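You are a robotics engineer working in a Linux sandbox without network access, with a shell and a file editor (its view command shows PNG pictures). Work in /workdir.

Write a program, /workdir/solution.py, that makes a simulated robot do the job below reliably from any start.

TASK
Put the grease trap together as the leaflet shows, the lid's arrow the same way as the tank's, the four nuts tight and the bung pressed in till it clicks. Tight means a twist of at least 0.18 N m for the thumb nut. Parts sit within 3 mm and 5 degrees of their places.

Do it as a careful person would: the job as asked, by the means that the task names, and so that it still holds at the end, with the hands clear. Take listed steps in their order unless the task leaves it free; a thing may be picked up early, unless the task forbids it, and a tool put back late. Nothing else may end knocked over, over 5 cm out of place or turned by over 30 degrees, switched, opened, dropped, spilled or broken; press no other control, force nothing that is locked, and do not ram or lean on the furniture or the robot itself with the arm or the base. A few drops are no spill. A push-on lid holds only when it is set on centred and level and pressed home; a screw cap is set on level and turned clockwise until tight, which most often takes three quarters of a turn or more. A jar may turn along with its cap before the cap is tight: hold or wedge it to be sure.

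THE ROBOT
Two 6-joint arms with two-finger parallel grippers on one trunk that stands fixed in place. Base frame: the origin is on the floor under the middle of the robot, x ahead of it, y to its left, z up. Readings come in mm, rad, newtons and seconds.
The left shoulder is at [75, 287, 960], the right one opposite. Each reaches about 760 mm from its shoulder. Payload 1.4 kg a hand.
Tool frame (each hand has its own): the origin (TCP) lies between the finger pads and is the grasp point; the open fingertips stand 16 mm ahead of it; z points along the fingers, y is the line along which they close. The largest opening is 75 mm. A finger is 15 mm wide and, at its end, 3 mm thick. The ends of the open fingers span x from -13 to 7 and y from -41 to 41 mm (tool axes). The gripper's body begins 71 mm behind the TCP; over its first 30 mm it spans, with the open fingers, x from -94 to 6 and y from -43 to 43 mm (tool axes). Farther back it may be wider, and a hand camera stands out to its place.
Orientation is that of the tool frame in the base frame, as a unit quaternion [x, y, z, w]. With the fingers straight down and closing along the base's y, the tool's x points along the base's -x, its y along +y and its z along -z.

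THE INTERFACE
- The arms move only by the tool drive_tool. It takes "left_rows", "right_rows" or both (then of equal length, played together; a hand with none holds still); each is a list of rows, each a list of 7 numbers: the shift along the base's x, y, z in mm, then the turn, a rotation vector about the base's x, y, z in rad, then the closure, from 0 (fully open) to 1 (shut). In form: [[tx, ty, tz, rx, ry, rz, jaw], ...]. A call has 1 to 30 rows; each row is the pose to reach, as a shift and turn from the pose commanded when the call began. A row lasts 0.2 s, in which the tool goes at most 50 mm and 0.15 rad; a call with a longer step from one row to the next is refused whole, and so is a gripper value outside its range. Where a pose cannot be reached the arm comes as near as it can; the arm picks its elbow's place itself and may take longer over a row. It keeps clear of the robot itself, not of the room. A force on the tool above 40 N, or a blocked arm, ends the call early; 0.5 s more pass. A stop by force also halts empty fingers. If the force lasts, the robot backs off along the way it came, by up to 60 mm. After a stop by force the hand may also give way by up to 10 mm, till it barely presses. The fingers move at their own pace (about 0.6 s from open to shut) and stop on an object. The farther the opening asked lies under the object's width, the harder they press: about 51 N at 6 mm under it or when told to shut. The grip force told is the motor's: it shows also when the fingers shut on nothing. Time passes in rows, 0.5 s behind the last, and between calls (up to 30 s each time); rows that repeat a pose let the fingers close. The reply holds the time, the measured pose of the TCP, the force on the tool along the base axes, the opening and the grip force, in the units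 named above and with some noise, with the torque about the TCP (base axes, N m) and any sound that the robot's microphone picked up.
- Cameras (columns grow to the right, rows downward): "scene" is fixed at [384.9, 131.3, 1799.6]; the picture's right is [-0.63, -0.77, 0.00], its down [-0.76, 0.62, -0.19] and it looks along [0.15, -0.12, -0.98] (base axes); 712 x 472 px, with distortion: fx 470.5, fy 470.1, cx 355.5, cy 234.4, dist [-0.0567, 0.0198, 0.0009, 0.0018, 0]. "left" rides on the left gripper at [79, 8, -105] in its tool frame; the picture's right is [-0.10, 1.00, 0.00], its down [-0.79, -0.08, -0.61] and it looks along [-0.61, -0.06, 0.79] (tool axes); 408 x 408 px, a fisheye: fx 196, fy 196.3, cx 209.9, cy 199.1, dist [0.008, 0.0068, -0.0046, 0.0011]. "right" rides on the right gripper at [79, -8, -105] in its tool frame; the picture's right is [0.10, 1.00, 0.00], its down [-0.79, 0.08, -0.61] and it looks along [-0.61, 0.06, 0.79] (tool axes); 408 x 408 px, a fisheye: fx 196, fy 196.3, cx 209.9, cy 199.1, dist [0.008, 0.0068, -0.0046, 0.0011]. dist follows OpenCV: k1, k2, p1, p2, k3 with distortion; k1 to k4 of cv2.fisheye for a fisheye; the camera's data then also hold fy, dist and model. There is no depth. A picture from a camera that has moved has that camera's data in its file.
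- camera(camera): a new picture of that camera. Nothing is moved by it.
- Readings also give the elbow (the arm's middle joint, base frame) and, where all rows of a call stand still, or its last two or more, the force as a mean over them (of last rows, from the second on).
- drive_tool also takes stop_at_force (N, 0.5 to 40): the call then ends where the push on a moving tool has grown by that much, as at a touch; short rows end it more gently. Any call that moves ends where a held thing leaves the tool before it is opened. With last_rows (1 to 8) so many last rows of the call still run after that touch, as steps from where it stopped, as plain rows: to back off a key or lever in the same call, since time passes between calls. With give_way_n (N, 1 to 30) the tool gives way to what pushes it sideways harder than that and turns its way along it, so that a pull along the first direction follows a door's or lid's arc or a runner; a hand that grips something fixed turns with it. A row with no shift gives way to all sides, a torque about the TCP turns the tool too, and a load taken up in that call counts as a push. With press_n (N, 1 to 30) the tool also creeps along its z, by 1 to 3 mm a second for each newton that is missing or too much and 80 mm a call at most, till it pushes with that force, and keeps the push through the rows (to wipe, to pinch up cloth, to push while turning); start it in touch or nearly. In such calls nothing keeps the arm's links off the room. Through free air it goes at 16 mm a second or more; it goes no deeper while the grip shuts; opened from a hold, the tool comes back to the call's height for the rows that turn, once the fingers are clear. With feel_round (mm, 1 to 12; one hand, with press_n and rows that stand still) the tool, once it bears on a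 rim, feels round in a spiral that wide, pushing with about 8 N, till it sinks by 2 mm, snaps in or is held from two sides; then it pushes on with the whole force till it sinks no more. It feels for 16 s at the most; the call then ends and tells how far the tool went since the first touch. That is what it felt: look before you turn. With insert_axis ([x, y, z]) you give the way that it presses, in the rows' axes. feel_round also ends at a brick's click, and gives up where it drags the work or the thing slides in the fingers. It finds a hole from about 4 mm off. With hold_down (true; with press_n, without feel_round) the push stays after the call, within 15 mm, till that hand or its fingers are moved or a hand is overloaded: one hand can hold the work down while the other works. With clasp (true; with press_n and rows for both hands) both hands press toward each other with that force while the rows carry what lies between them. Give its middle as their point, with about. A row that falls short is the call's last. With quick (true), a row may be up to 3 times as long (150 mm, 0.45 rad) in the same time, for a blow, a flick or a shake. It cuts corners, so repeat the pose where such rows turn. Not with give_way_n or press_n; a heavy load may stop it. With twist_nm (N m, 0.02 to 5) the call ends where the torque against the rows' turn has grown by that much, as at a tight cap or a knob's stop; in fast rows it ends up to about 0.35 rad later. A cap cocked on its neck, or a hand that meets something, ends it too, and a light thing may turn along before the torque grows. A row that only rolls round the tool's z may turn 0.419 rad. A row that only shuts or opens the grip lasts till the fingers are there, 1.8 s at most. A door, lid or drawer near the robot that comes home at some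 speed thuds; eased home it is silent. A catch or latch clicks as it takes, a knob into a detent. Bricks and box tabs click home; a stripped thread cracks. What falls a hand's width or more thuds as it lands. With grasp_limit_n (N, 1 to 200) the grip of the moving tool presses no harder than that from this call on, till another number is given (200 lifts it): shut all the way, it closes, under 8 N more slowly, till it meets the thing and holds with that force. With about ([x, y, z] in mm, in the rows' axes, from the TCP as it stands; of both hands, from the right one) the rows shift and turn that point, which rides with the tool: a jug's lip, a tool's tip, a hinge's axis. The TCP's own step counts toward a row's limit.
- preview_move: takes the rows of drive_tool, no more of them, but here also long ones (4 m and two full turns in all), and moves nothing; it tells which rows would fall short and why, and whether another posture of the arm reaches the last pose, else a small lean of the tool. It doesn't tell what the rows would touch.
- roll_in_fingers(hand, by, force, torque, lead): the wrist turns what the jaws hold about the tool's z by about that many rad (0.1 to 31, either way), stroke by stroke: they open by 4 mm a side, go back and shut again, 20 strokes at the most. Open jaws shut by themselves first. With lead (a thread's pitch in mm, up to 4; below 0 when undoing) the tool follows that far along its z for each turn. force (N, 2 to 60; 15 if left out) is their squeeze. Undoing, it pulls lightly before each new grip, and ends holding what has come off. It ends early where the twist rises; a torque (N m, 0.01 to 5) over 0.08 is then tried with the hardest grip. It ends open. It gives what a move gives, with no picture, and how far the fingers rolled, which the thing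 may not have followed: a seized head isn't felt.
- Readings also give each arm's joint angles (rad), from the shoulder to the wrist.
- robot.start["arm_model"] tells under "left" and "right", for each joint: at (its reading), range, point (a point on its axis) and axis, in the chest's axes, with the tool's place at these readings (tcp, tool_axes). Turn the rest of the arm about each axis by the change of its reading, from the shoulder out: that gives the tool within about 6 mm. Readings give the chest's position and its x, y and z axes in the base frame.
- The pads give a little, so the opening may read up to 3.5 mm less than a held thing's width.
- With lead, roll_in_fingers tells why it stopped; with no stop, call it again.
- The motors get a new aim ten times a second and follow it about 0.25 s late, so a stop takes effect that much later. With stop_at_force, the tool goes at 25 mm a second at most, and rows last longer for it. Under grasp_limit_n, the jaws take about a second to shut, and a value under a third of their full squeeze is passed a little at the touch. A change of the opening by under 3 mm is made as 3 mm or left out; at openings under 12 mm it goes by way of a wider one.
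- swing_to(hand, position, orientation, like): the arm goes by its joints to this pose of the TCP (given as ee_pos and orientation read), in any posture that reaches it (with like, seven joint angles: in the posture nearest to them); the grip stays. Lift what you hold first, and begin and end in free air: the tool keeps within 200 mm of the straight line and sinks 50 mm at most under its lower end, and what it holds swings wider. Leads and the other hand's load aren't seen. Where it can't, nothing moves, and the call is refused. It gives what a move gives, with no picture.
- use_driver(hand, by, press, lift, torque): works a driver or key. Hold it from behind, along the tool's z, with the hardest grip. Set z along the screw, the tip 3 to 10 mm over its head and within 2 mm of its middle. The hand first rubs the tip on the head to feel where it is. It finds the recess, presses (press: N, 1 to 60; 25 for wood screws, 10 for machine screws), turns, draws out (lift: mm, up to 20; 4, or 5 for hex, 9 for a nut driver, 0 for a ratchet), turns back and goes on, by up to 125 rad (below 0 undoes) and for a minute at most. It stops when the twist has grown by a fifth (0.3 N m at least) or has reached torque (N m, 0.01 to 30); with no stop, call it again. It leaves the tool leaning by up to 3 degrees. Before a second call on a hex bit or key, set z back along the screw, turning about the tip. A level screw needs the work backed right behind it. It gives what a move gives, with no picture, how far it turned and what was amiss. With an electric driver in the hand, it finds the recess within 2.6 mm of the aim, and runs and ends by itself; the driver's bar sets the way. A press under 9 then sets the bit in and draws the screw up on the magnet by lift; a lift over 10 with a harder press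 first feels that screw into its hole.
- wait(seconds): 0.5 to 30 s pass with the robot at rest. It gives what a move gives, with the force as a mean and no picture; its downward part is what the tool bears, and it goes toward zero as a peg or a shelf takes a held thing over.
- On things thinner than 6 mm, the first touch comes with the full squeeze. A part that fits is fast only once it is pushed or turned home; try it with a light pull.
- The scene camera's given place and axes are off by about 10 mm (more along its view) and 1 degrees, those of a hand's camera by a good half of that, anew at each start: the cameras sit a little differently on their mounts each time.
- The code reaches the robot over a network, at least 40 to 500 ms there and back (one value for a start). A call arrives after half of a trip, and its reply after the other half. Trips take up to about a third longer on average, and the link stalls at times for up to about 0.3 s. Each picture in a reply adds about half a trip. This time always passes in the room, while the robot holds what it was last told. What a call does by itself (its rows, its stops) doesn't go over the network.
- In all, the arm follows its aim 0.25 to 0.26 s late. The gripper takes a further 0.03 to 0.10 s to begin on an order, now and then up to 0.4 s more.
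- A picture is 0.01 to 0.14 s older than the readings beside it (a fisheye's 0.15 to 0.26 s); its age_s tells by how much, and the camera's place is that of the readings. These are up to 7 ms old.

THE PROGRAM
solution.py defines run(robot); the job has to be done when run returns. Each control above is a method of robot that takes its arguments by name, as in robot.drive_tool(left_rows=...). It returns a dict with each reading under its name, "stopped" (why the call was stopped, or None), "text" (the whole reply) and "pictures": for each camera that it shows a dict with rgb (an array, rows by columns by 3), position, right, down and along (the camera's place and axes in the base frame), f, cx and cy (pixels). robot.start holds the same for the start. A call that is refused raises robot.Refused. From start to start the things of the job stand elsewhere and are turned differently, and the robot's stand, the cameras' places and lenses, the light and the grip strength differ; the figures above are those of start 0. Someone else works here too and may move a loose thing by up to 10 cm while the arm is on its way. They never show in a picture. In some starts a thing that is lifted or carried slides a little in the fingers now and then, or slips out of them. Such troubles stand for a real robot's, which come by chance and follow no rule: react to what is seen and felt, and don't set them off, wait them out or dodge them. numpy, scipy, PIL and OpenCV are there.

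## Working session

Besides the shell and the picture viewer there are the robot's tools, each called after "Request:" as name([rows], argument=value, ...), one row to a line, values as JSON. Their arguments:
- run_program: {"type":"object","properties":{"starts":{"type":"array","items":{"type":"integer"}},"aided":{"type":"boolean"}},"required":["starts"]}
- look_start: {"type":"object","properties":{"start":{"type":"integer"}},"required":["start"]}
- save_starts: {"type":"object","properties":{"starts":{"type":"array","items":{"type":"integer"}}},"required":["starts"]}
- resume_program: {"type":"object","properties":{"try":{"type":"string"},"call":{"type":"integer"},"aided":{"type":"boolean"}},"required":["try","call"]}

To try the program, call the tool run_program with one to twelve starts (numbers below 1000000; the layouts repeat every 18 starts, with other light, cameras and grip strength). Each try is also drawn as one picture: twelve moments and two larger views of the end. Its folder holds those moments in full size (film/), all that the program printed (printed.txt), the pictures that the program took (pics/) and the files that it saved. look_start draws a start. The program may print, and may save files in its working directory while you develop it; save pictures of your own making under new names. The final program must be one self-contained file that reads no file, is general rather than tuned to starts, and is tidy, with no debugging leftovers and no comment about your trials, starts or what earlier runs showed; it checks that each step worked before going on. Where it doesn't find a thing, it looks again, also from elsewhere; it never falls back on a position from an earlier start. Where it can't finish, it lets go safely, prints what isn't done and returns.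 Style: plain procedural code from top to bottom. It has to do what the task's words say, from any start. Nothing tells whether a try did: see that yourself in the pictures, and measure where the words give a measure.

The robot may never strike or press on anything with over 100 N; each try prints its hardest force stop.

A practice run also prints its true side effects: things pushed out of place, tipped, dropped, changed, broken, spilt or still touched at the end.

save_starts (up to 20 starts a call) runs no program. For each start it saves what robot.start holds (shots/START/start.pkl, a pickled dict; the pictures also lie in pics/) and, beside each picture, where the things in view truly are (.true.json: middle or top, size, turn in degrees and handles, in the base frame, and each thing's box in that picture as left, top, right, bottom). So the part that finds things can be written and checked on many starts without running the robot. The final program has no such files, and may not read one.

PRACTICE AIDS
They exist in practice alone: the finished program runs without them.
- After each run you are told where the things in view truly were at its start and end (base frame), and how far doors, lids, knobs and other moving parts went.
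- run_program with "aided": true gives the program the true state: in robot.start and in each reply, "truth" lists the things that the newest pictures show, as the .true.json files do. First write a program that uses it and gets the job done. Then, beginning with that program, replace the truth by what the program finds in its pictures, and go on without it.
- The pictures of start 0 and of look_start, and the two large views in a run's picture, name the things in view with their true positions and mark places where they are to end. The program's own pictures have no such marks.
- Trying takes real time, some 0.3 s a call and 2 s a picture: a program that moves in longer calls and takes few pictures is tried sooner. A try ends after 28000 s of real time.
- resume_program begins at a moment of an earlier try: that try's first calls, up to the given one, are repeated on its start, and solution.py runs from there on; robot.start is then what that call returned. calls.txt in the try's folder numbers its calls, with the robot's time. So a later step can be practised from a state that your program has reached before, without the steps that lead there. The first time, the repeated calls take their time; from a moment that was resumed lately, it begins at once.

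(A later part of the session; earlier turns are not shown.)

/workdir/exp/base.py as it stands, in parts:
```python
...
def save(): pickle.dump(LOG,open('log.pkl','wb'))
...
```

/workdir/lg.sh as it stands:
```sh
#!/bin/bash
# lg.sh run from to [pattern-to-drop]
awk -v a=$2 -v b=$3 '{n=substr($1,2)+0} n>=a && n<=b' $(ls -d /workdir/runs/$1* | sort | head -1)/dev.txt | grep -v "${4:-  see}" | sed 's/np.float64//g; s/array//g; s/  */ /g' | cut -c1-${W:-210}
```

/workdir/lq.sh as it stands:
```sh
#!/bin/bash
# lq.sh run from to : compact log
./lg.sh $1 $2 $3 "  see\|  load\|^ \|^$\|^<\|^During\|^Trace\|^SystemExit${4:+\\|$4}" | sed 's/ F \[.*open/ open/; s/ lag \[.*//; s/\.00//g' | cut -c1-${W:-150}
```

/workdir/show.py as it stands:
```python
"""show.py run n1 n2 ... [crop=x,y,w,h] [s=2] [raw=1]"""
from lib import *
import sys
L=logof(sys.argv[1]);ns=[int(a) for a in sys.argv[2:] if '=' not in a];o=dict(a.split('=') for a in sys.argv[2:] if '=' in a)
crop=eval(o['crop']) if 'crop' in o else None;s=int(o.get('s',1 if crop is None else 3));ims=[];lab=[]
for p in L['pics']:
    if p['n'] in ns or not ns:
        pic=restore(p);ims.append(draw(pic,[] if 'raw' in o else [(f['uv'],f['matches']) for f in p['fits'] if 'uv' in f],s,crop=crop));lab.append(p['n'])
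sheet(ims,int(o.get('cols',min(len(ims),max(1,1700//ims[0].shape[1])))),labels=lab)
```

```bash
cd /workdir; W=160 ./lq.sh 039_start119 901 935 "closing in\|closed in\|crept\|lifted" | cut -c1-130 | head -30; grep -n "took bung" runs/039_start122/dev.txt; awk '/took bung/{f=1} f' runs/039_start122/dev.txt | grep "truth bung\|in hole\|press\|!!" | sed 's/ F \[.*//; s/  */ /g' | cut -c1-130
```

```text
[902] truth bung [ 80.1 -0.2 116.5] yaw -57 tilt 2 | belief [ 79.8 -0.8 117.6] yaw 0.1 tilt 0.3
[902] press 8 [0.4 3.9 0. ] open 16.40 grip 55.70
[904] truth bung [ 80.1 -0.2 115.5] yaw -57 tilt 2 | belief [ 80.1 -0.6 116.4] yaw -0.0 tilt 0.3
[904] press 10 [0.1 2.6 0. ] open 16.40 grip 56.20
[906] truth bung [ 80.1 -0.2 115.5] yaw -57 tilt 2 | belief [ 80. -0.8 116.2] yaw 0.0 tilt 0.2
[906] press 12 [0.2 2.5 0. ] open 16.40 grip 56.50
[908] truth bung [ 80.1 -0.2 114.5] yaw -56 tilt 3 | belief [ 79.9 -0.8 115.7] yaw 0.1 tilt 0.2
[908] press 14 [0.2 1.9 0. ] open 16.40 grip 56.10
[910] truth bung [ 80.1 -0.2 114.5] yaw -56 tilt 3 | belief [ 80.3 -0.6 115.4] yaw -0.0 tilt 0.1
[910] press 16 [0.2 1.6 0. ] open 16.40 grip 55.90
[911] !! heard: snap
[912] truth bung [ 80.1 -0.2 112.5] yaw -56 tilt 3 | belief [ 79.8 -0.8 113.3] yaw 0.1 tilt 0.2
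[912] press 18 [ 0.3 -0.4 0. ] open 16.40 grip 55.70
[915] truth bung [ 80.1 -0.2 112.5] yaw -56 tilt 2 | belief [ 80.6 -0.6 114.8] yaw 0.1 tilt 0.2
[915] left True [0.4 1.1 0.2]
[915] == done bung t=1454 real=1282
[916] == done clearing the hands t=1459 real=1283
[916] end real=1283
1203:[760] == took bung t=1387 real=1043
[763] truth bung [ 78.6 0.4 149.5] yaw 31.00 tilt 3 | belief [ 78.3 0.8 150. ] yaw 0.4 tilt 0.5
[765] truth bung [ 77.2 0.6 122.5] yaw 31.00 tilt 2 | belief [ 76.5 -1.6 124.5] yaw 0.3 tilt 2.1
[770] truth bung [ 80.2 1.6 121.5] yaw 30.00 tilt 3 | belief [ 79.2 -0.7 122.9] yaw 0.1 tilt 1.8
[775] truth bung [ 79.4 1. 125.5] yaw 30.00 tilt 3 | belief [ 78.6 -1.2 127.2] yaw -0.2 tilt 1.6
[780] truth bung [ 81. 2.2 123.5] yaw 30.00 tilt 3 | belief [ 80. -0.5 125.6] yaw -0.0 tilt 1.2
[782] truth bung [ 79.2 -0.4 117.5] yaw 30.00 tilt 4 | belief [ 78. -2. 119.3] yaw -0.2 tilt 0.7
[782] in hole [2.3 5.3 0. ]
[784] truth bung [ 79.2 -0.4 117.5] yaw 30.00 tilt 4 | belief [ 78.6 -2.5 119. ] yaw -0.2 tilt 0.4
[784] in hole [2.3 5. 0. ]
[786] truth bung [ 79.2 -0.4 117.5] yaw 30.00 tilt 4 | belief [ 78.3 -2.1 119. ] yaw -0.0 tilt 0.7
[786] in hole [2.2 5. 0. ]
[788] truth bung [ 79.2 -0.4 117.5] yaw 30.00 tilt 4 | belief [ 78.3 -2.3 119. ] yaw -0.1 tilt 0.5
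[788] in hole [2.3 5. 0. ]
[790] truth bung [ 79.2 -0.4 117.5] yaw 30.00 tilt 4 | belief [ 78.4 -2.4 118.7] yaw -0.3 tilt 0.5
[790] in hole [2.3 4.7 0. ]
[792] truth bung [ 79.2 -0.4 115.5] yaw 30.00 tilt 4 | belief [ 78.4 -2.3 117.3] yaw -0.2 tilt 0.3
[792] press 8 [2.2 3.3 0. ]
[794] truth bung [ 79.2 -0.4 115.5] yaw 30.00 tilt 4 | belief [ 78.4 -2.1 116.7] yaw -0.2 tilt 0.1
[794] press 10 [2. 2.7 0. ]
[796] truth bung [ 79.2 -0.4 115.5] yaw 30.00 tilt 4 | belief [ 78.5 -2.2 116.6] yaw -0.2 tilt 0.5
[796] press 12 [2.1 2.6 0. ]
[797] !! heard: snap
[798] truth bung [ 79.2 -0.4 113.5] yaw 30.00 tilt 4 | belief [ 78.8 -2.4 114.6] yaw -0.3 tilt 0.4
[798] press 14 [2.1 0.6 0. ]
[801] truth bung [ 80. 0.2 113.5] yaw 30.00 tilt 2 | belief [ 78.4 -1.5 115.2] yaw -0.3 tilt 0.6
```

```bash
cd /workdir; python3 show.py 039_start119 748 750 766 858 894 910 crop=160,140,100,90 s=5 cols=3
```

```text
(no output)
```

View /workdir/v/a.png

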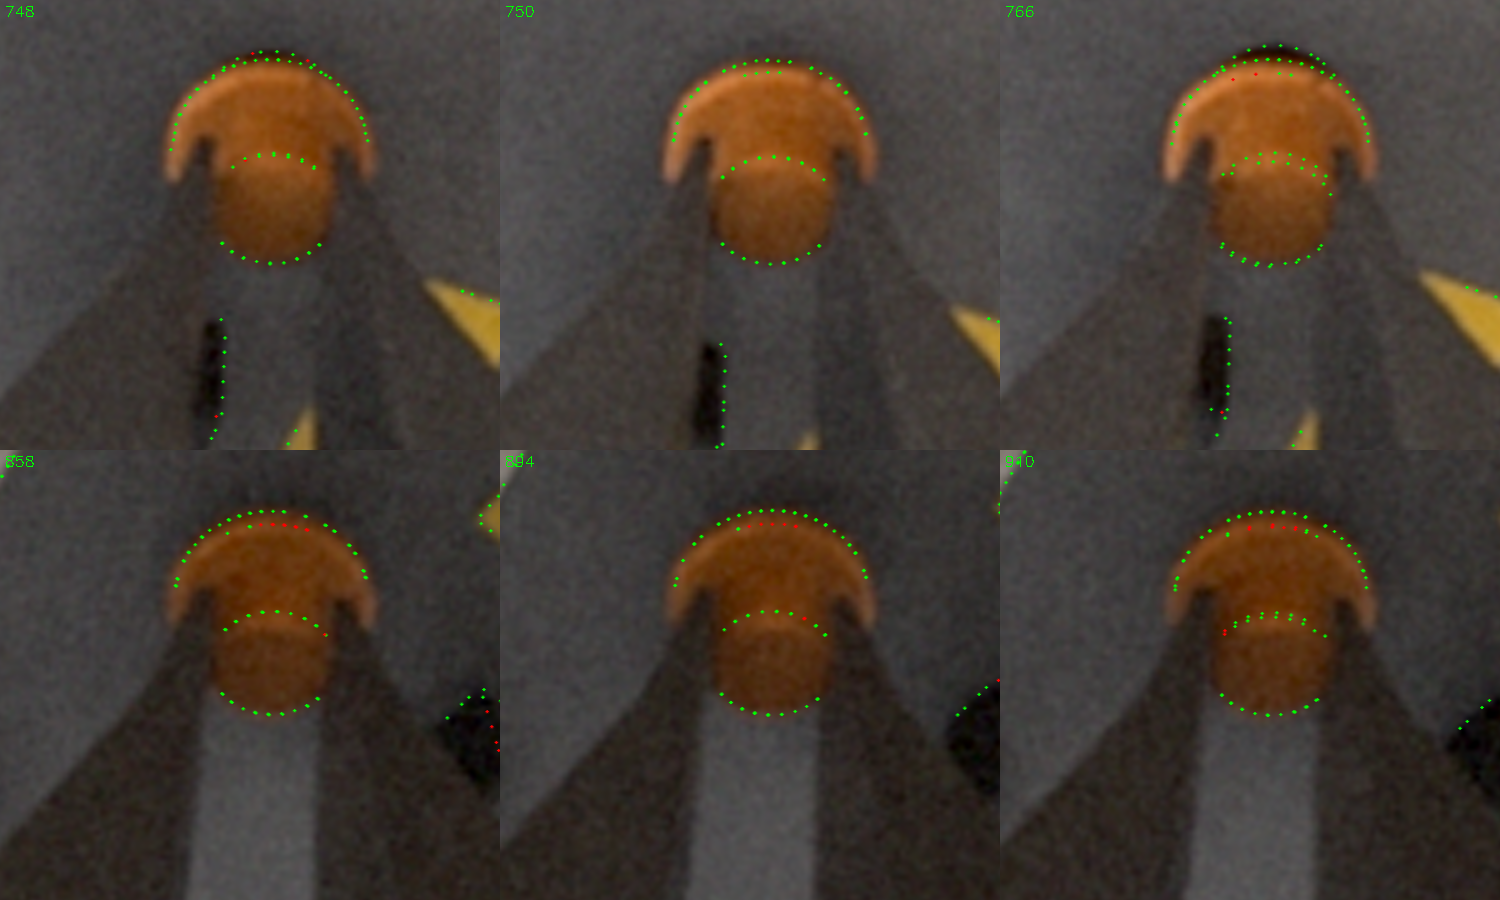

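```bash
cd /workdir; W=200 ./lg.sh 039_start119 826 833 | head; python3 show.py 039_start119 828 830 835 crop=140,120,140,120 s=4 cols=3; grep -h "] shut" runs/039*/dev.txt | sed 's/.*open/open/; s/ lag.*//' | sort | uniq -c | sort -k3 -n | awk '{printf "%s:%s ", $3,$5}'
```

```text
[828] closing in [-1.2 -0.5 -0.7 0.7 -0.7 0.1] F [-1.4 0. 0.5] T [ 3. -1. 5.] open 36.40 grip 0.00 lag [-5.4 15.6 -1. 0.7 3.4 1.6]
[830] closing in [ 0.1 -0.3 0.1 0.5 -0.4 0.2] F [-1.4 -0.5 1.7] T [ 0. 1. -1.] open 36.40 grip 0.00 lag [-3.3 16.6 -0.7 -0.6 7.1 1.8]
[830] closed in [ 0.1 -0.3 0.1 0.5 -0.4 0.2]
[830] == round bung t=1347 real=1148
[831] shut F [-0.7 0.2 2. ] T [-2. 3. 3.] open 21.60 grip 56.00 lag [-4.8 15.2 6.2 -7.9 -0.8 -2.3]
[831] TROUBLE bung the bung is not in the fingers
[831] == trouble bung t=1348 real=1149
[833] plan bung 15.01 right lean 0.0 [-0. 0. 16.8] 5.00 take reach/room 183 5.50 short 0 leave reach/room [31, 19] 4.10
1.90:54.20 2.00:49.60 2.00:49.80 2.00:49.90 2.00:50.10 2.00:53.40 2.00:54.10 2.00:55.30 2.00:55.90 2.00:56.00 2.10:52.10 2.10:52.30 2.10:54.10 2.40:50.20 2.40:54.00 2.40:55.60 2.40:56.10 2.50:52.20 2.50:54.20 2.60:54.40 11.50:52.90 11.60:51.90 11.60:56.20 11.70:54.20 14.80:54.20 14.80:55.60 14.80:56.20 15.60:55.90 15.60:56.20 15.70:54.40 15.80:52.20 15.80:53.40 15.80:53.80 21.60:56.00 26.00:53.90 26.00:54.10 26.20:52.00 26.20:54.30 26.20:54.50 26.20:54.70 26.20:55.60 26.20:55.80 26.40:55.80 26.80:52.00 26.80:54.00 26.80:54.30 26.80:54.60 26.80:55.70 26.80:56.10 26.80:56.60 26.80:56.80 26.90:53.70 26.90:56.00 26.90:56.10 27.00:51.90 56.80:55.80 57.10:56.40 57.20:52.00 57.20:53.70 57.30:54.40 
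```

View /workdir/v/a.png

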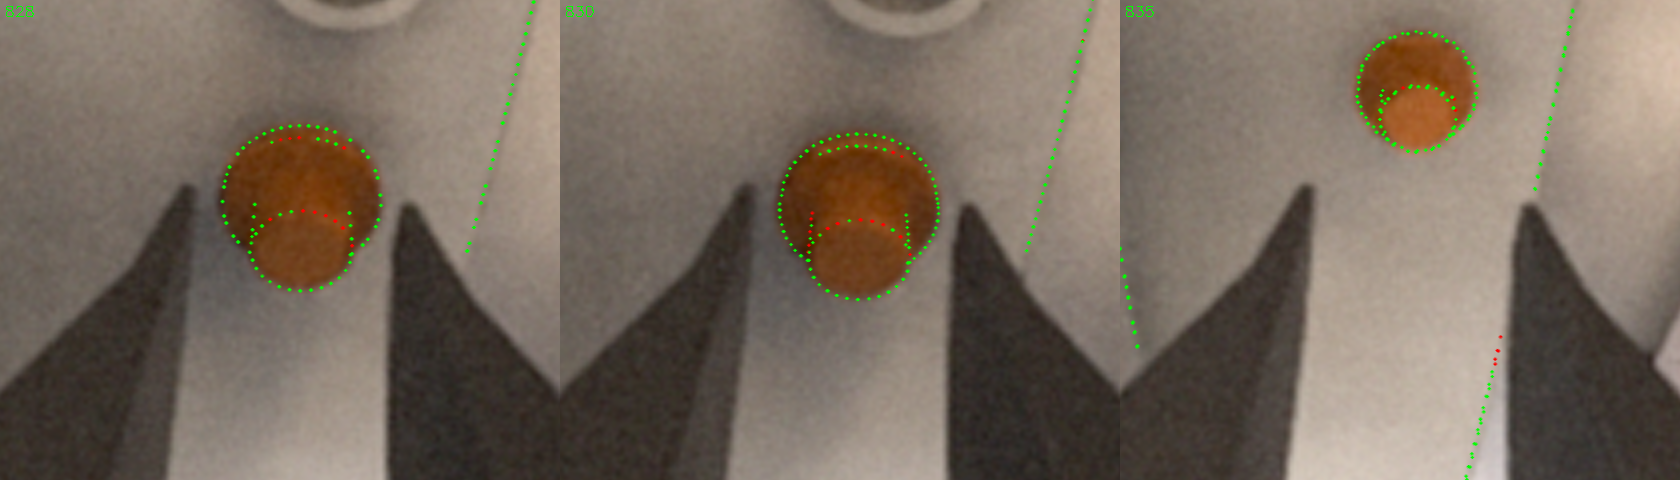

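```bash
cd /workdir; grep -h "] left \|truth screen" runs/039_start125/dev.txt | sed -n 1,24p | grep -B1 "] left" | cut -c1-150; grep -h -B1 "] left " runs/039_start1{12,13,16,19,22}/dev.txt | grep "truth \(screen\|baffle\|weir\)" | sed 's/  */ /g' | cut -c1-130; python3 show.py 039_start125 46 48 crop=110,60,200,200 s=4 cols=2;cp v/a.png v/b.png; python3 show.py 039_start125 46 48 crop=110,60,200,200 s=4 cols=2 raw=1; python3 -c "
from PIL import Image
a=Image.open('v/a.png');b=Image.open('v/b.png');c=Image.new('RGB',(a.width,a.height*2));c.paste(a,(0,0));c.paste(b,(0,a.height));c.save('v/a.png')"
```

```text
[46]   truth screen [-34.8  -1.7  18. ] yaw 0.00 tilt 0 | belief [-35.9  -0.7  24.3] yaw -0.4 tilt 1.6
[46] left True [0.2 6.4 1.6]
[48]   truth screen [-34.8  -1.7  18. ] yaw 0.00 tilt 0 | belief [-34.4  -0.8  25.6] yaw 0.2 tilt 0.5
[48] left True [0.6 7.6 0.5]
--
[88]   truth screen [-34.8  -1.7  18. ] yaw 0.00 tilt 0 | belief [-34.6  -0.3  18.8] yaw -0.3 tilt 0.4
[88] left True [0.2 0.8 0.4]
[129] left True [ 0.8 -0.6  0.7]
[177] left True [0.  1.9 0.2]
[214] left True [2.4 0.7 0.5]
[238] left True [1.  1.6 0.2]
[41] truth screen [-36. -1.3 18. ] yaw 0.00 tilt 0 | belief [-34.8 -0.3 18.3] yaw -0.4 tilt 0.3
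[72] truth baffle [ 9.2 -0.5 18. ] yaw 0.00 tilt 0 | belief [10.4 0.1 18.4] yaw -0.1 tilt 0.3
[108] truth weir [54.5 -1.2 18. ] yaw 0.00 tilt 0 | belief [55.2 -0.1 19.1] yaw -0.1 tilt 0.2
[89] truth screen [-35.2 0.9 18. ] yaw 0.00 tilt 0 | belief [-35.1 -0.1 19.4] yaw 0.1 tilt 0.7
[120] truth baffle [10.2 0.6 18. ] yaw 0.00 tilt 0 | belief [ 9.6 -0.2 18.4] yaw 0.1 tilt 0.3
[157] truth weir [55.4 -0.7 18. ] yaw 0.00 tilt 0 | belief [54.8 -0. 18.5] yaw 0.0 tilt 0.2
[40] truth screen [-34.7 -0.9 18. ] yaw 1.00 tilt 0 | belief [-34.7 -0.2 18.7] yaw -0.2 tilt 0.1
[76] truth baffle [10.6 0.2 18. ] yaw 1.00 tilt 0 | belief [10.1 0.3 19.1] yaw -0.1 tilt 0.2
[71] truth screen [-35.1 -1.2 18. ] yaw 0.00 tilt 0 | belief [-35.4 -0.5 19.4] yaw 0.0 tilt 1.0
[107] truth baffle [10. -0.5 18. ] yaw 0.00 tilt 0 | belief [ 9.7 -0. 19.1] yaw 0.0 tilt 0.2
[146] truth weir [55.1 0.1 18. ] yaw 0.00 tilt 0 | belief [54.7 -0.1 19.3] yaw 0.1 tilt 0.2
[61] truth screen [-35.8 -0.7 18. ] yaw 0.00 tilt 0 | belief [-34.9 -0.2 18.5] yaw -0.2 tilt 0.1
[96] truth baffle [ 9.2 -0.6 18. ] yaw 1.00 tilt 0 | belief [10.6 -0.5 17.9] yaw -0.1 tilt 0.4
[127] truth weir [55. 0.1 18. ] yaw 0.00 tilt 0 | belief [55. -0.1 20. ] yaw -0.2 tilt 0.2
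```

View /workdir/v/a.png

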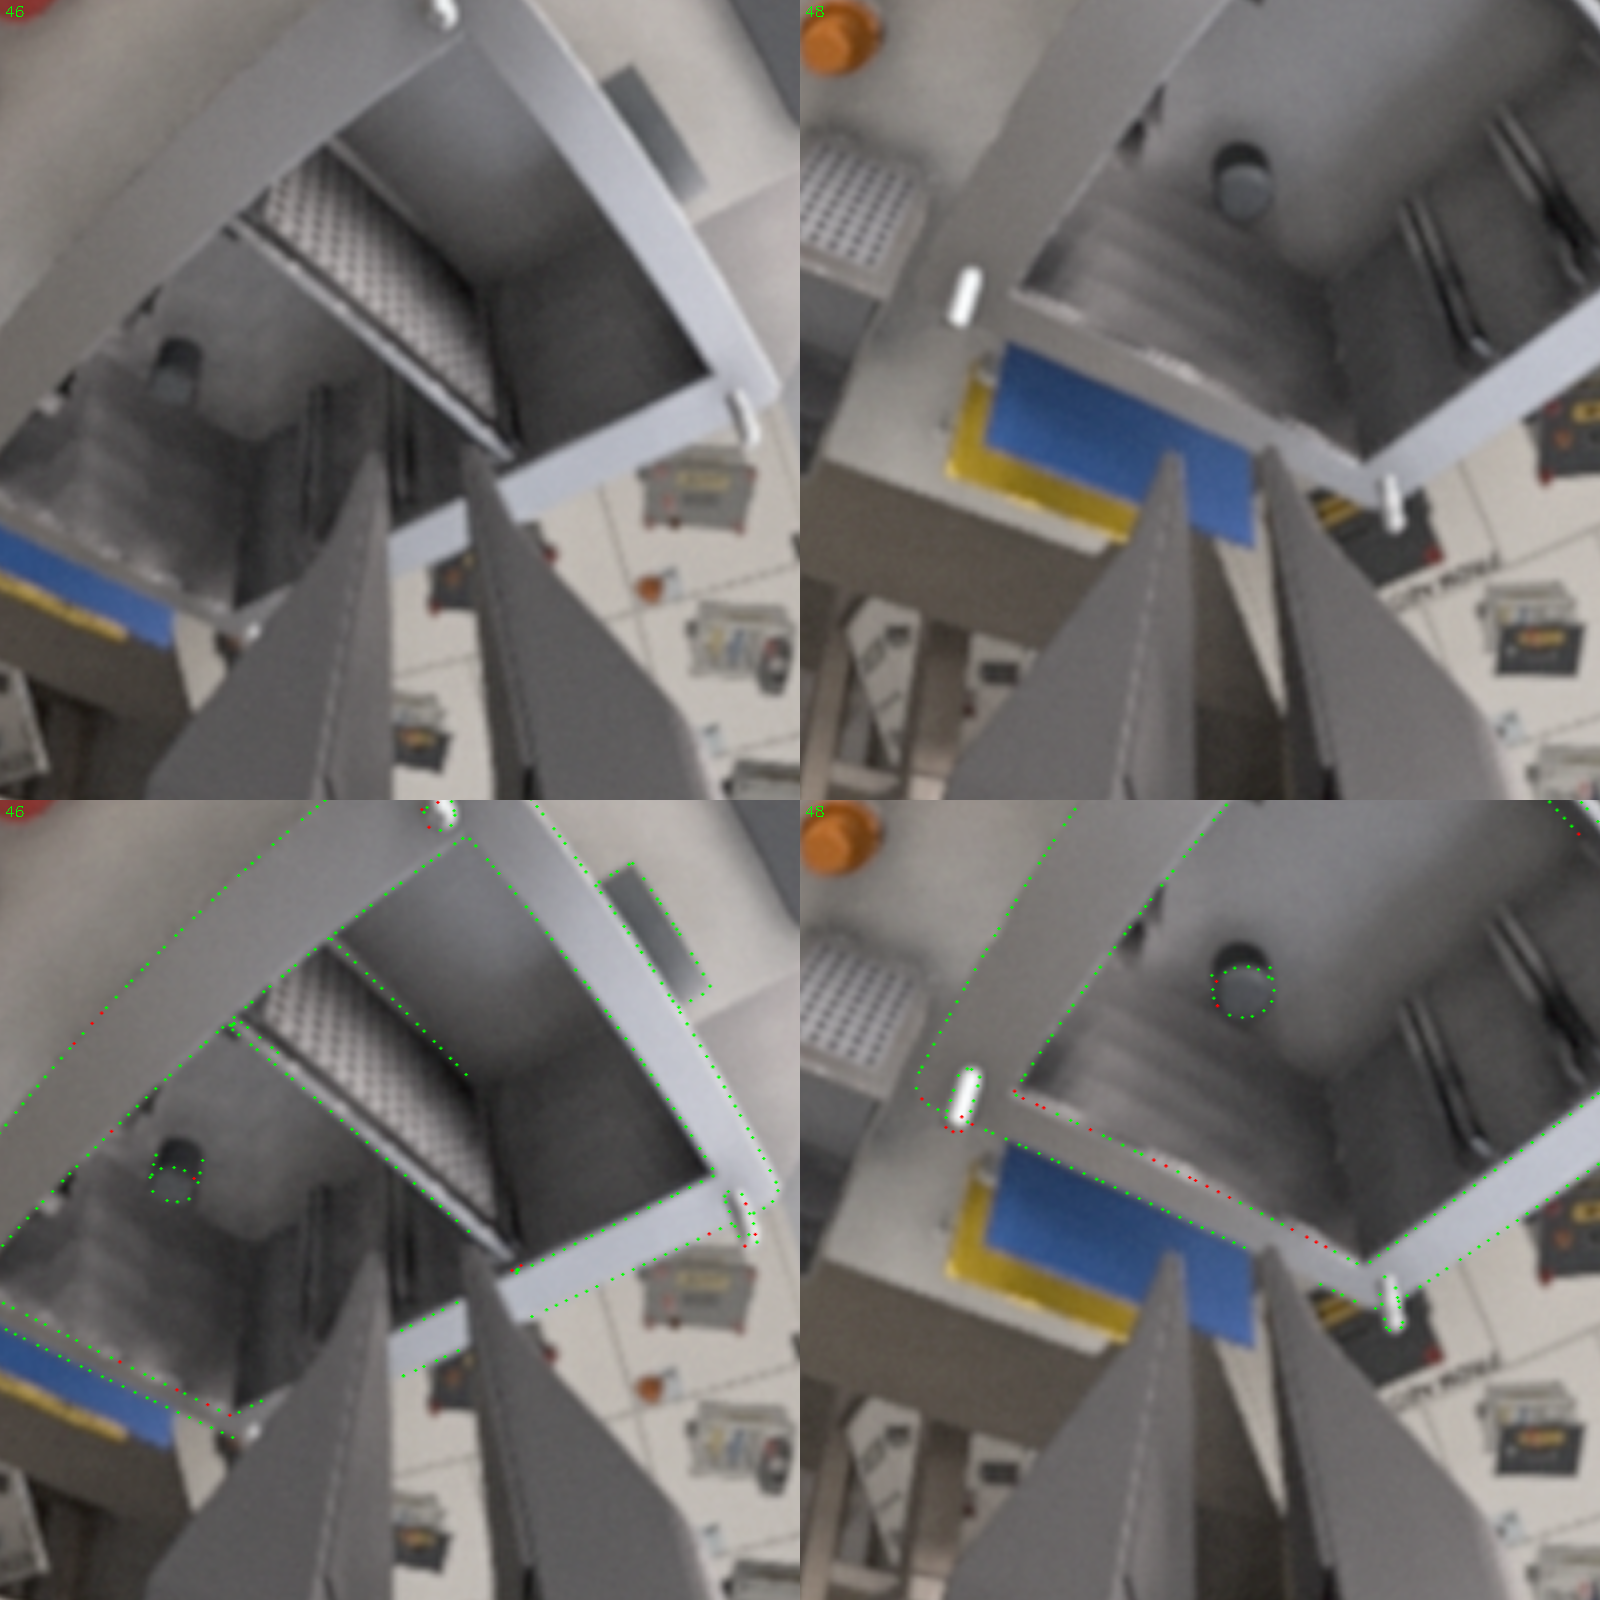

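```bash
cd /workdir && wc -l src/* && cat src/i_steps.py
```

```text
    72 src/a_math.py
   103 src/b_shapes.py
   164 src/c_vision.py
   204 src/d_things.py
   236 src/e_filter.py
   235 src/f_motion.py
   196 src/g_survey.py
   466 src/h_grip.py
   431 src/i_steps.py
  2107 total


# ---------------------------------------------------------------- bringing the far studs within reach

def turn_left_to(axes):
    """The angle by which the tank has yet to turn to have the given axes."""
    return turn_vector(axes @ where("tank")[:3, :3].T)[2]


def swing_tank(k, turn):
    """Pinches near stud k and slides that end of the tank round the other end, by an angle."""
    point, pivot = np.array([*STUDS[k], STUD_TOP - 4.5]), np.array([-.65 * STUDS[k][0], 0, 0])
    end = where("tank") @ pose(pivot, rot_z(turn)) @ pose(-pivot)
    way = np.sign(turn) * unit(np.cross(UP, point - 2 * pivot))
    options = []
    for hand in HANDS:
        bearing = heading(point - apply(inverse(where("tank")), shoulder(hand)))
        for tilt in range(15, 41, 5):
            grip = pose((*STUDS[k], 0)) @ grip_above(STUD_TOP - 9.5, tilt * DEG, bearing)
            options.append((min(ease(hand, M @ grip, 30, {}, 30) for M in (where("tank"), end)) - .1 * tilt, hand, grip))
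    _, hand, grip = max(options, key=lambda option: option[0])
    close_in(hand, "tank", grip, 30, 22)
    set_jaws(hand, 0, HARDEST)
    log("stud", *rd(hand))  #dev
    if not 2 < S.opening[hand] < 9:
        raise Trouble("the stud is not in the fingers")
    grip, force = inverse(where("tank")) @ where(hand), 6.5
    for _ in range(30):
        if np.sign(turn) * turn_left_to(end[:3, :3]) < 1.6 * DEG or force > 17 or S.opening[hand] < 2:
            break
        at, push = apply(where("tank"), point), where("tank")[:3, :3] @ way
        tool, before = pose(8 * push) @ where("tank") @ grip, apply(where(hand), PAD)
        drive(hand, pressing(hand, [tool] * 2, [force * push] * 2, [at] * 2))
        shift, arm = (apply(where(hand), PAD) - before) * (1, 1, 0), np.cross(UP, at - where("tank")[:3, 3])
        slide = np.linalg.solve(np.eye(3) + np.outer(arm, arm) / 100 ** 2, shift)
        guess = on_ground(where("tank")[:3, 3] + slide, heading(where("tank")[:3, 0]) + arm @ slide / 100 ** 2)
        spread = 1 + .3 * np.linalg.norm(shift)
        put("tank", "board", guess, (spread, spread, .5, .005, .005, spread / 120))
        look(hand, "tank", *{"lid"} & {*riders("tank")}, "board")
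        moved = (apply(where("tank"), point) - at) @ push
        force += 1.2 if moved < 2.5 else -1 if moved > 12 else 0
        log("drag", force, shift, moved, turn_left_to(end[:3, :3]) / DEG, *rel("tank", "board"), [truth_of("tank")[k] for k in ("centre", "yaw", "tilt")], *rd(hand))  #dev
    loosen("tank", (1, 1, 0, 0, 0, .5 * DEG))
    let_go(hand, 30, 30)
    watch(hand, "board")


def draw_near(k):
    """If no hand can work at far stud k, draws that end of the tank toward the robot."""
    for _ in range(3):
        stud = apply(where("tank"), (*STUDS[k], 0))
        far = min(np.linalg.norm((stud - apply(base_error(hand, S.x), shoulder(hand)))[:2]) for hand in HANDS)
        log("far", k, float(far))  #dev
        if far < 606:
            return
        S.first_axes.setdefault(k, where("tank")[:3, :3])
        swing_tank(3 - k, -np.sign(STUDS[k][0]) * ((far - 585) / 230 + DEG))
    raise Trouble("a far stud stays out of reach")


def push_back(k):
    """Slides the end of the tank that was drawn near back to where it stood."""
    for _ in range(3 if S.setbacks < 4 else 0):
        turn = turn_left_to(S.first_axes[k]) if k in S.first_axes else 0
        if abs(turn) < 7 * DEG:
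            return
        swing_tank(3 - k, turn)
    print("The tank may not be quite back where it stood.")


# ---------------------------------------------------------------- the steps of the leaflet

def fit_plate(name):
    """Sets the plate's near corner into its slot, then the far one, and slides it down, rocking it if it jams."""
    def corner_at(y, z, slant):
        return pose((SLOT_X[name], y, z), rot_x(slant * DEG)) @ pose((0, 60.8, 0))

    goal = GOAL[name]
    styles = [(grip_at((0, y, PLATE_HEIGHT[name] - depth), tilt * DEG, 90 * DEG), .05 * tilt - .15 * y - .4 * depth)
              for tilt in range(16, 77, 4) for y in (0, -15, -30, -42, -50) for depth in (15, 21)]
    hand = take(name, styles, goal, 105)
    carry(hand, name, corner_at(-55, FLANGE_TOP + 28, 8))
    line_up(hand, name, corner_at(-55, FLANGE_TOP + 6, 8), .8, .012)
    guide(hand, name, [corner_at(-55, RIB_TOP, 8)], 4)
    jiggle(hand, name, corner_at(-55, RIB_TOP - 1, 8), (0, -60, 0), 2, 2, rows=14)
    guide(hand, name, [corner_at(-58, RIB_TOP - 6, 8), corner_at(-65, RIB_TOP - 6, 7), corner_at(-65, RIB_TOP - 8, 3.5)], 4)
    jiggle(hand, name, corner_at(-64, RIB_TOP - 8, 3), (0, 60, 0), 1.5, 2, rows=14)
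    guide(hand, name, [corner_at(-63, RIB_TOP - 12, 0), corner_at(-61, RIB_TOP - 25, 0)], 4)
    watch(hand, load=False)
    corners = apply(inverse(where("tank") @ goal) @ where(name), [(0, -60, 0), (0, 60, 0)])
    log("in slot", corners.ravel(), *rd(hand))  #dev
    if abs(corners[:, 0]).max() > 3.3 or corners[:, 2].max() > 80:
        raise Trouble(f"the {name} does not enter its slot")
    short = stop_short(name, tool_for(name, goal), obstacles(name))
    for force in (0, 2, 3, 4, 5):
        middle, drop = where(name) @ pose((0, 0, 25)), short - off(name, goal)[1]
        rocks = force * DEG * np.sin(np.arange(1, 17 if force else 9) * np.pi / 4)
        poses = [raised(middle @ pose(R=rot_x(rock)) @ inverse(middle) @ where(hand), drop * min(k / 8, 1))
                 for k, rock in enumerate(rocks, 1)]
        drive(hand, pressing(hand, poses, [-force * UP] * len(poses), [middle[:3, 3]] * len(poses)))
        watch(hand, load=False)
        log("down", short, force, np.array(off(name, goal)), *rd(hand))  #dev
        if off(name, goal)[1] < short + 5:
            break
    else:
        raise Trouble(f"the {name} does not slide down its slot")
    leave_thing(hand, name)
    check_inside(hand, name, goal, (.5, .7, 2 + short / 3, .5 * DEG, .5 * DEG, .4 * DEG))


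def leave_strainer(hand, name, level):
    """Lowers the strainer as far as the hand can go, centres it in its chamber and lets it slide to the floor."""
    short, middle = max(stop_short(name, tool_for(name, GOAL[name]), obstacles(name)), 4), (0, 0, 30)
    guide(hand, name, [raised(GOAL[name], short)], 8)
    for _ in range(5):
        watch(hand, load=False)
        if off(name, GOAL[name])[1] > short + 14:
            raise Trouble("the strainer does not go down into the tank")
        aim = tool_for(name, raised(GOAL[name], short))
        if miss(hand, aim, apply(local_pose(name), middle))[0] < level:
            break
        settle(hand, aim, .7 * level, 2, .012, apply(local_pose(name), middle), 2)
    log(short, *rd(hand))  #dev
    leave_thing(hand, name)


def fit_strainer(name):
    """Takes the strainer by its rim and lowers it into the inlet's chamber."""
    goal = GOAL[name]
    hand = take(name, [(grip_at((0, 0, 81), tilt * DEG), .05 * tilt) for tilt in range(0, 56, 5)], goal, 105)
    carry(hand, name, raised(goal, 122))
    line_up(hand, name, raised(goal, 104), 1, .015)
    guide(hand, name, [raised(goal, 55)], 8)
    watch(hand)
    if off(name, goal)[1] > 69:
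        raise Trouble("the strainer does not go into the tank")
    leave_strainer(hand, name, 1.5)
    check_inside(hand, name, goal, (2, 2, 1.5, .5 * DEG, .5 * DEG, 1 * DEG), level=8)


def centre_strainer(name):
    """Unless the strainer has landed right in the middle of its chamber, sets it there by its handle."""
    if S.setbacks == 0 and off(name, GOAL[name])[0] < 1:
        return
    S.jaws[name] = JAWS_ON_HANDLE
    styles = [(grip_at((0, 0, 83), tilt * DEG, 90 * DEG), .05 * tilt) for tilt in range(0, 56, 5)]
    hand = take(name, styles, GOAL[name], 30)
    if off(name, GOAL[name])[0] > 10:
        carry(hand, name, raised(GOAL[name], 122))
    leave_strainer(hand, name, .9)
    check_inside(hand, name, GOAL[name], (1, 1, 1.5, .5 * DEG, .5 * DEG, 1 * DEG), level=2.2)


def fit_pipe(name):
    """Lowers the pipe into the outlet's chamber and works it onto the spigot."""
    goal = GOAL[name]
    styles = [(grip_at((0, 0, z), tilt * DEG), .05 * tilt + .4 * (z - 60)) for tilt in range(0, 56, 5) for z in (60, 66, 72)]
    hand = take(name, styles, goal, 105)
    carry(hand, name, raised(goal, 120))
    watch(hand)
    guide(hand, name, [raised(goal, 105), raised(goal, 45)], 8)
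    line_up(hand, name, raised(goal, 26), .5, .02, load=False)
    guide(hand, name, [raised(goal, 12)], 4)
    for k in range(5):
        watch(hand, load=False)
        if off(name, goal)[1] < 16.5:
            break
        jiggle(hand, name, raised(goal, 16), (0, 0, 0), 2, 1.5 + .6 * k, rows=20)
    else:
        raise Trouble("the pipe does not go onto its spigot")
    guide(hand, name, [raised(goal, -3)], 4)
    drive(hand, pressing(hand, [tool_for(name, goal)] * 2, [-4 * UP] * 2, [where(name)[:3, 3]] * 2))
    watch(hand, load=False)
    leave_thing(hand, name)
    check_seat(hand, name, goal, level=5)


def stud_depths():
    """How far each stud has entered the lid."""
    return STUD_TOP - apply(inverse(where("tank")) @ where("lid"), np.c_[STUDS, np.zeros(4)])[:, 2]


def thread_lid(hand):
    """Works the slanted lid onto one stud, then onto its neighbour, then onto the other two."""
    def slanted(spot, pitch, roll):
        return pose(np.add(spot, STUD_TOP * UP), rot_y(pitch * DEG) @ rot_x(roll * DEG)) @ pose(np.negative(spot))

    stages = [((*STUDS[0], 0), -1.5, -3, 2, 0), ((*STUDS[1], 0), -1.5, -4, 2, .005), ((0, -74, 0), 0, -2.5, 3, .005)]
    place = raised(slanted(*stages[0][:3]), 4)
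    move(hand, tool_for("lid", place), 7)
    watch(hand)
    settle(hand, tool_for("lid", place), .8, 2, .012, apply(local_pose("lid"), stages[0][0]))
    failures = [0, 0, 0]
    while max(failures) < 5:
        depth = stud_depths()
        log("depths", depth, *rel("lid"))  #dev
        if depth.min() > 3.5:
            return
        k = 0 if depth[0] < 3 else 1 if depth[1] < 3 else 2
        spot, pitch, roll, force, turn = stages[k]
        stray = pose(np.r_[RANDOM.normal(0, 1, 2) * min(failures[k], 1), 0])
        jiggle(hand, "lid", stray @ slanted(spot, pitch, roll), spot, force, 2.5 + .4 * failures[k], turn)
        failures[k] += 1
        watch(hand)
    raise Trouble("the lid does not go over the studs")


def fit_lid(name):
    draw_near(0)
    goal = GOAL[name]
    styles = [(grip_at((-.5 * tilt * np.cos(bearing), 0, 16), tilt * DEG, bearing), .15 * tilt)
              for tilt in range(0, 51, 5) for bearing in BOTH_WAYS]
    hand = take(name, styles, goal, 30)
    carry(hand, name, pose((0, -65, STUD_TOP + 16)))
    watch(hand)
    move(hand, leaned_into_reach(hand, tool_for(name, pose((0, 0, STUD_TOP + 14)))), 10)
    thread_lid(hand)
    for _ in range(4):
        jiggle(hand, name, goal, (0, 0, 0), 4, 1, rows=10)
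        watch(hand)
        log(stud_depths())  #dev
        if stud_depths().min() > 15.5:
            break
    else:
        raise Trouble("the lid does not come down on the tank")
    leave_thing(hand, name)
    check_seat(hand, name, goal, level=3, height=3)


def stroke_range(hand, name):
    """The tilt and the first and last bearing of the widest clockwise stroke round a nut on its stud."""
    centre, scene = raised(where(name), -nut_gap(name))[:3, 3], obstacles(name)
    bearings = heading(centre - shoulder(hand)) + np.arange(-70, 71, 5) * DEG
    options = [(-999, 0, 0, 0)]
    for tilt in np.arange(10, 46, 5) * DEG:
        first = None
        for bearing in bearings:
            tool = pose(centre) @ grip_at((0, 0, 11.5), tilt, bearing)
            free = min(reach_margin(hand, tool), reach_margin(hand, raised(tool, 20))) > -2 and hand_room(tool, 40, scene) > 2
            first = None if not free else bearing if first is None else first
            if free:
                options.append((bearing - first - .6 * tilt - 6 * max(tilt - 40 * DEG, 0), tilt, bearing, first))
    _, tilt, first, last = max(options)
    log("stroke", tilt / DEG, (first - bearings[14]) / DEG, (last - bearings[14]) / DEG)  #dev
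    if first - last < 20 * DEG:
        raise Trouble(f"the {hand} hand has no room to turn the nut")
    return tilt, first, last


def nut_gap(name):
    """How high a nut stands above the lid."""
    return local_pose(name)[2, 3] - FLANGE_TOP - LID_THICKNESS


def twist(hand):
    """The clockwise torque (N m) at the pads: the mean of the reading and of what the last two joints' lag tells."""
    tool, points, axes = arm_chain(hand, S.q[hand])
    spoke = apply(tool, PAD) - points[5]
    share = axes[4:] @ spoke / abs(spoke[2])
    by_lag = (share * trailing(hand)[4:] - abs(share) * FRICTION[4:]) @ STIFFNESS[4:]
    return (by_lag + S.reply[hand + "_wrist_torque"][2] - FRICTION[5] * STIFFNESS[5]) / 2


def stroke(start, end, step):
    """The bearings of a stroke's rows, with a gentle start and stop."""
    count = int(abs(end - start) / step) + 1
    return start + (end - start) * np.r_[np.arange(count) + .5, count] / count


def screw_down(hand, name):
    """Runs the nut down with light, quick strokes, then tightens it with firm ones, shorter once it resists."""
    def tool_at(bearing):
        return pose(where(name)[:3, 3]) @ grip_at((0, 0, 11.5), tilt, bearing)

    tilt, first, last = stroke_range(hand, name)
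    travel(hand, raised(tool_at(first), 22), 40)
    watch(hand, "lid", name)
    move(hand, tool_at(first), 8)
    turned, firm, resisted = 0, False, []
    while turned < 12 * 2 * np.pi and len(resisted) < 8:
        loosen(name, (0, 0, .4, 0, 0, 0))
        shown = watch(hand, "lid", name)[name]
        settle(hand, tool_at(first), 2, 2, .04, PAD, 2)
        firm = firm or nut_gap(name) < .4
        end = max(last, first - (30 if resisted else 75 if firm else 180) * DEG)
        poses = [tool_at(bearing) for bearing in stroke(first, end, .1 if firm else .3)]
        commands = pressing(hand, poses, [-2 * UP] * len(poses), [where(name)[:3, 3]] * len(poses))
        drive(hand, [arm_joints(hand, S.aim[hand])[0]] + commands, [1] * (len(poses) + 1),
              quick=True, grasp_limit_n=40 if firm else 10)
        turned, torque = turned + first - end, twist(hand)
        log("turned", turned / 6.283, firm, float(torque), S.reply[hand + "_wrist_torque"][2], float(nut_gap(name)), np.array(miss(hand, tool_at(end))), *rd(hand)[4:])  #dev
        tell(name)  #dev
        if not in_fingers(hand, name):
            if not shown:
                put(name, hand, where(name))
            raise Trouble("the nut is not in the fingers")
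        if firm and torque > .15:
            resisted.append(torque)
        if len(resisted) > 2 and max(resisted) > .22:
            print(f"{name}: tightened with {max(resisted):.2f} N m")
            return let_go(hand, 40, 30)
        firm = firm or torque > .1 and nut_gap(name) < 3.5
        if nut_gap(name) > .5:
            S.base[name] = raised(S.base[name], -THREAD_PITCH * (first - end) / (2 * np.pi))
        poses = [tool_at(bearing) for bearing in stroke(end, first, .33)]
        drive(hand, [wanted_joints(hand, tool_at(end))] + commands_along(hand, poses), [closure(40)] * (len(poses) + 1), quick=True)
    raise Trouble("the nut does not get tight")


def nut_on(k):
    stud = pose((*STUDS[k], 0))
    return next((nut for nut in NUTS if S.parent[nut] == "tank" and off(nut, stud)[0] < 8), None)


def set_nut(k):
    """Takes the handiest free nut and works it onto stud k."""
    stud = pose((*STUDS[k], STUD_TOP))
    styles = [(grip_above(4, tilt * DEG), .1 * tilt + max(tilt - 40, 0)) for tilt in (0, 10, 20, 25, 30, 35, 40, 45)]
    free = [nut for nut in NUTS if S.parent[nut] in HANDS] or sorted({*NUTS} - {*map(nut_on, range(4))})
    name = max(free, key=lambda nut: len(free) == 1 or choose_grip(nut, styles, raised(stud, -7), 25)[0])
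    hand = take(name, styles, raised(stud, -7), 25)
    carry(hand, name, raised(stud, 22))
    line_up(hand, name, raised(stud, 4), .6, .02, "lid")
    for n in range(5):
        jiggle(hand, name, raised(stud, -1), (0, 0, 0), 1.5, 2 + .4 * n, rows=20)
        watch(hand, "lid")
        level, above, _ = off(name, stud)
        log("on stud", float(level), float(above), *rd(hand))  #dev
        if above < -3.5 or level > 5:
            break
    if not -10 < above < -3.5 or level > 3:
        raise Trouble("the nut does not find its stud")
    leave_thing(hand, name, 22)
    check_seat(hand, name, raised(stud, -7), level=4)
    checkpoint("nut placed %d" % k)  #dev


def fit_nut(k):
    if k < 2:
        draw_near(k)
    if not nut_on(k):
        set_nut(k)
    screw_down(S.working, nut_on(k))


def fit_bung(name):
    """Works the bung into its hole and presses harder, step by step, till it snaps in."""
    goal = local_pose("lid") @ pose((BUNG_HOLE_X, 0, LID_THICKNESS - BUNG_PLUG))
    styles = [(grip_above(11.5, tilt * DEG), .15 * tilt) for tilt in range(0, 41, 5)]
    hand = take(name, styles, goal, 30)
    carry(hand, name, raised(goal, 32))
    line_up(hand, name, raised(goal, 11), .6, .02, "lid")
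    for k in range(5):
        jiggle(hand, name, raised(goal, 4), (0, 0, 0), 3.5 + .7 * k, 1.5 + .5 * k, rows=20)
        watch(hand, "lid")
        level, above, _ = off(name, goal)
        log("in hole", np.array(off(name, goal)), *rd(hand))  #dev
        if above < 4.3 or level > 5:
            break
    if above > 5.5 or level > 3:
        raise Trouble("the bung does not find its hole")
    for force in range(8, 27, 2):
        drive(hand, pressing(hand, [tool_for(name, goal)] * 2, [-force * UP] * 2, [where(name)[:3, 3]] * 2))
        clicked = bool(S.reply.get("heard"))
        watch(hand, "lid")
        log("press", force, np.array(off(name, goal)), *rd(hand))  #dev
        if clicked or off(name, goal)[2] > 6 * DEG:
            break
    if not clicked and off(name, goal)[1] > 2:
        raise Trouble("the bung does not click in")
    leave_thing(hand, name, 25)
    check_seat(hand, name, goal, level=4)


# ---------------------------------------------------------------- the job

def find_kit(picture):
    """Finds the board; if the arms hide it, they make way and the scene camera looks again."""
    if find_board(picture):
        return
    for hand in HANDS:
        bearing = SIDE[hand] * 1.2
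        tool = pose(shoulder(hand) + rot_z(bearing) @ (230, 0, 120), tool_axes(bearing, 0))
        drive(hand, commands_along(hand, line(where(hand), raised(where(hand), 70), 25)))
        drive(hand, commands_along(hand, arc(hand, where(hand), tool, 25)))
        if find_board(snapshot("scene")):
            return
    raise Trouble("the parts board is not to be seen")


def attempt(what, step, argument):
    """Does a step; after trouble it makes things safe and begins the step again."""
    for setbacks in range(8):
        S.setbacks = setbacks
        try:
            step(argument)
            checkpoint("done " + what)  #dev
            return True
        except Trouble as trouble:
            print(f"{what}: {trouble}")
            log("TROUBLE", what, trouble)  #dev
            checkpoint("trouble " + what)  #dev
        try:
            recover()
        except Trouble as trouble:
            print(f"{what}: {trouble}")
            log("TROUBLE in recover", what, trouble)  #dev
    return False


def finish(hand):
    """Sets down whatever is still held and takes the hand away."""
    if held_by(hand):
        set_back(hand, held_by(hand))
    park(hand)


def run(robot):
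    steps = [("finding the kit", find_kit, begin(robot)), ("bringing the tank within reach", draw_near, 0),
             *[(name, fit_plate, name) for name in SLOT_X],
             ("strainer", fit_strainer, "strainer"), ("centring the strainer", centre_strainer, "strainer"),
             ("pipe", fit_pipe, "pipe"), ("lid", fit_lid, "lid"),
             ("far left nut", fit_nut, 0), ("sliding the tank's left end back", push_back, 0),
             ("far right nut", fit_nut, 1), ("sliding the tank's right end back", push_back, 1),
             ("near right nut", fit_nut, 2), ("near left nut", fit_nut, 3), ("bung", fit_bung, "bung")]
    steps = steps[resumed_at(robot, steps):]  #dev
    while steps and attempt(*steps[0]):
        steps.pop(0)
    if S.working:
        attempt("clearing the hands", finish, S.working)
    print("Not done: " + ", ".join(step[0] for step in steps) if steps else "The grease trap is put together.")
```

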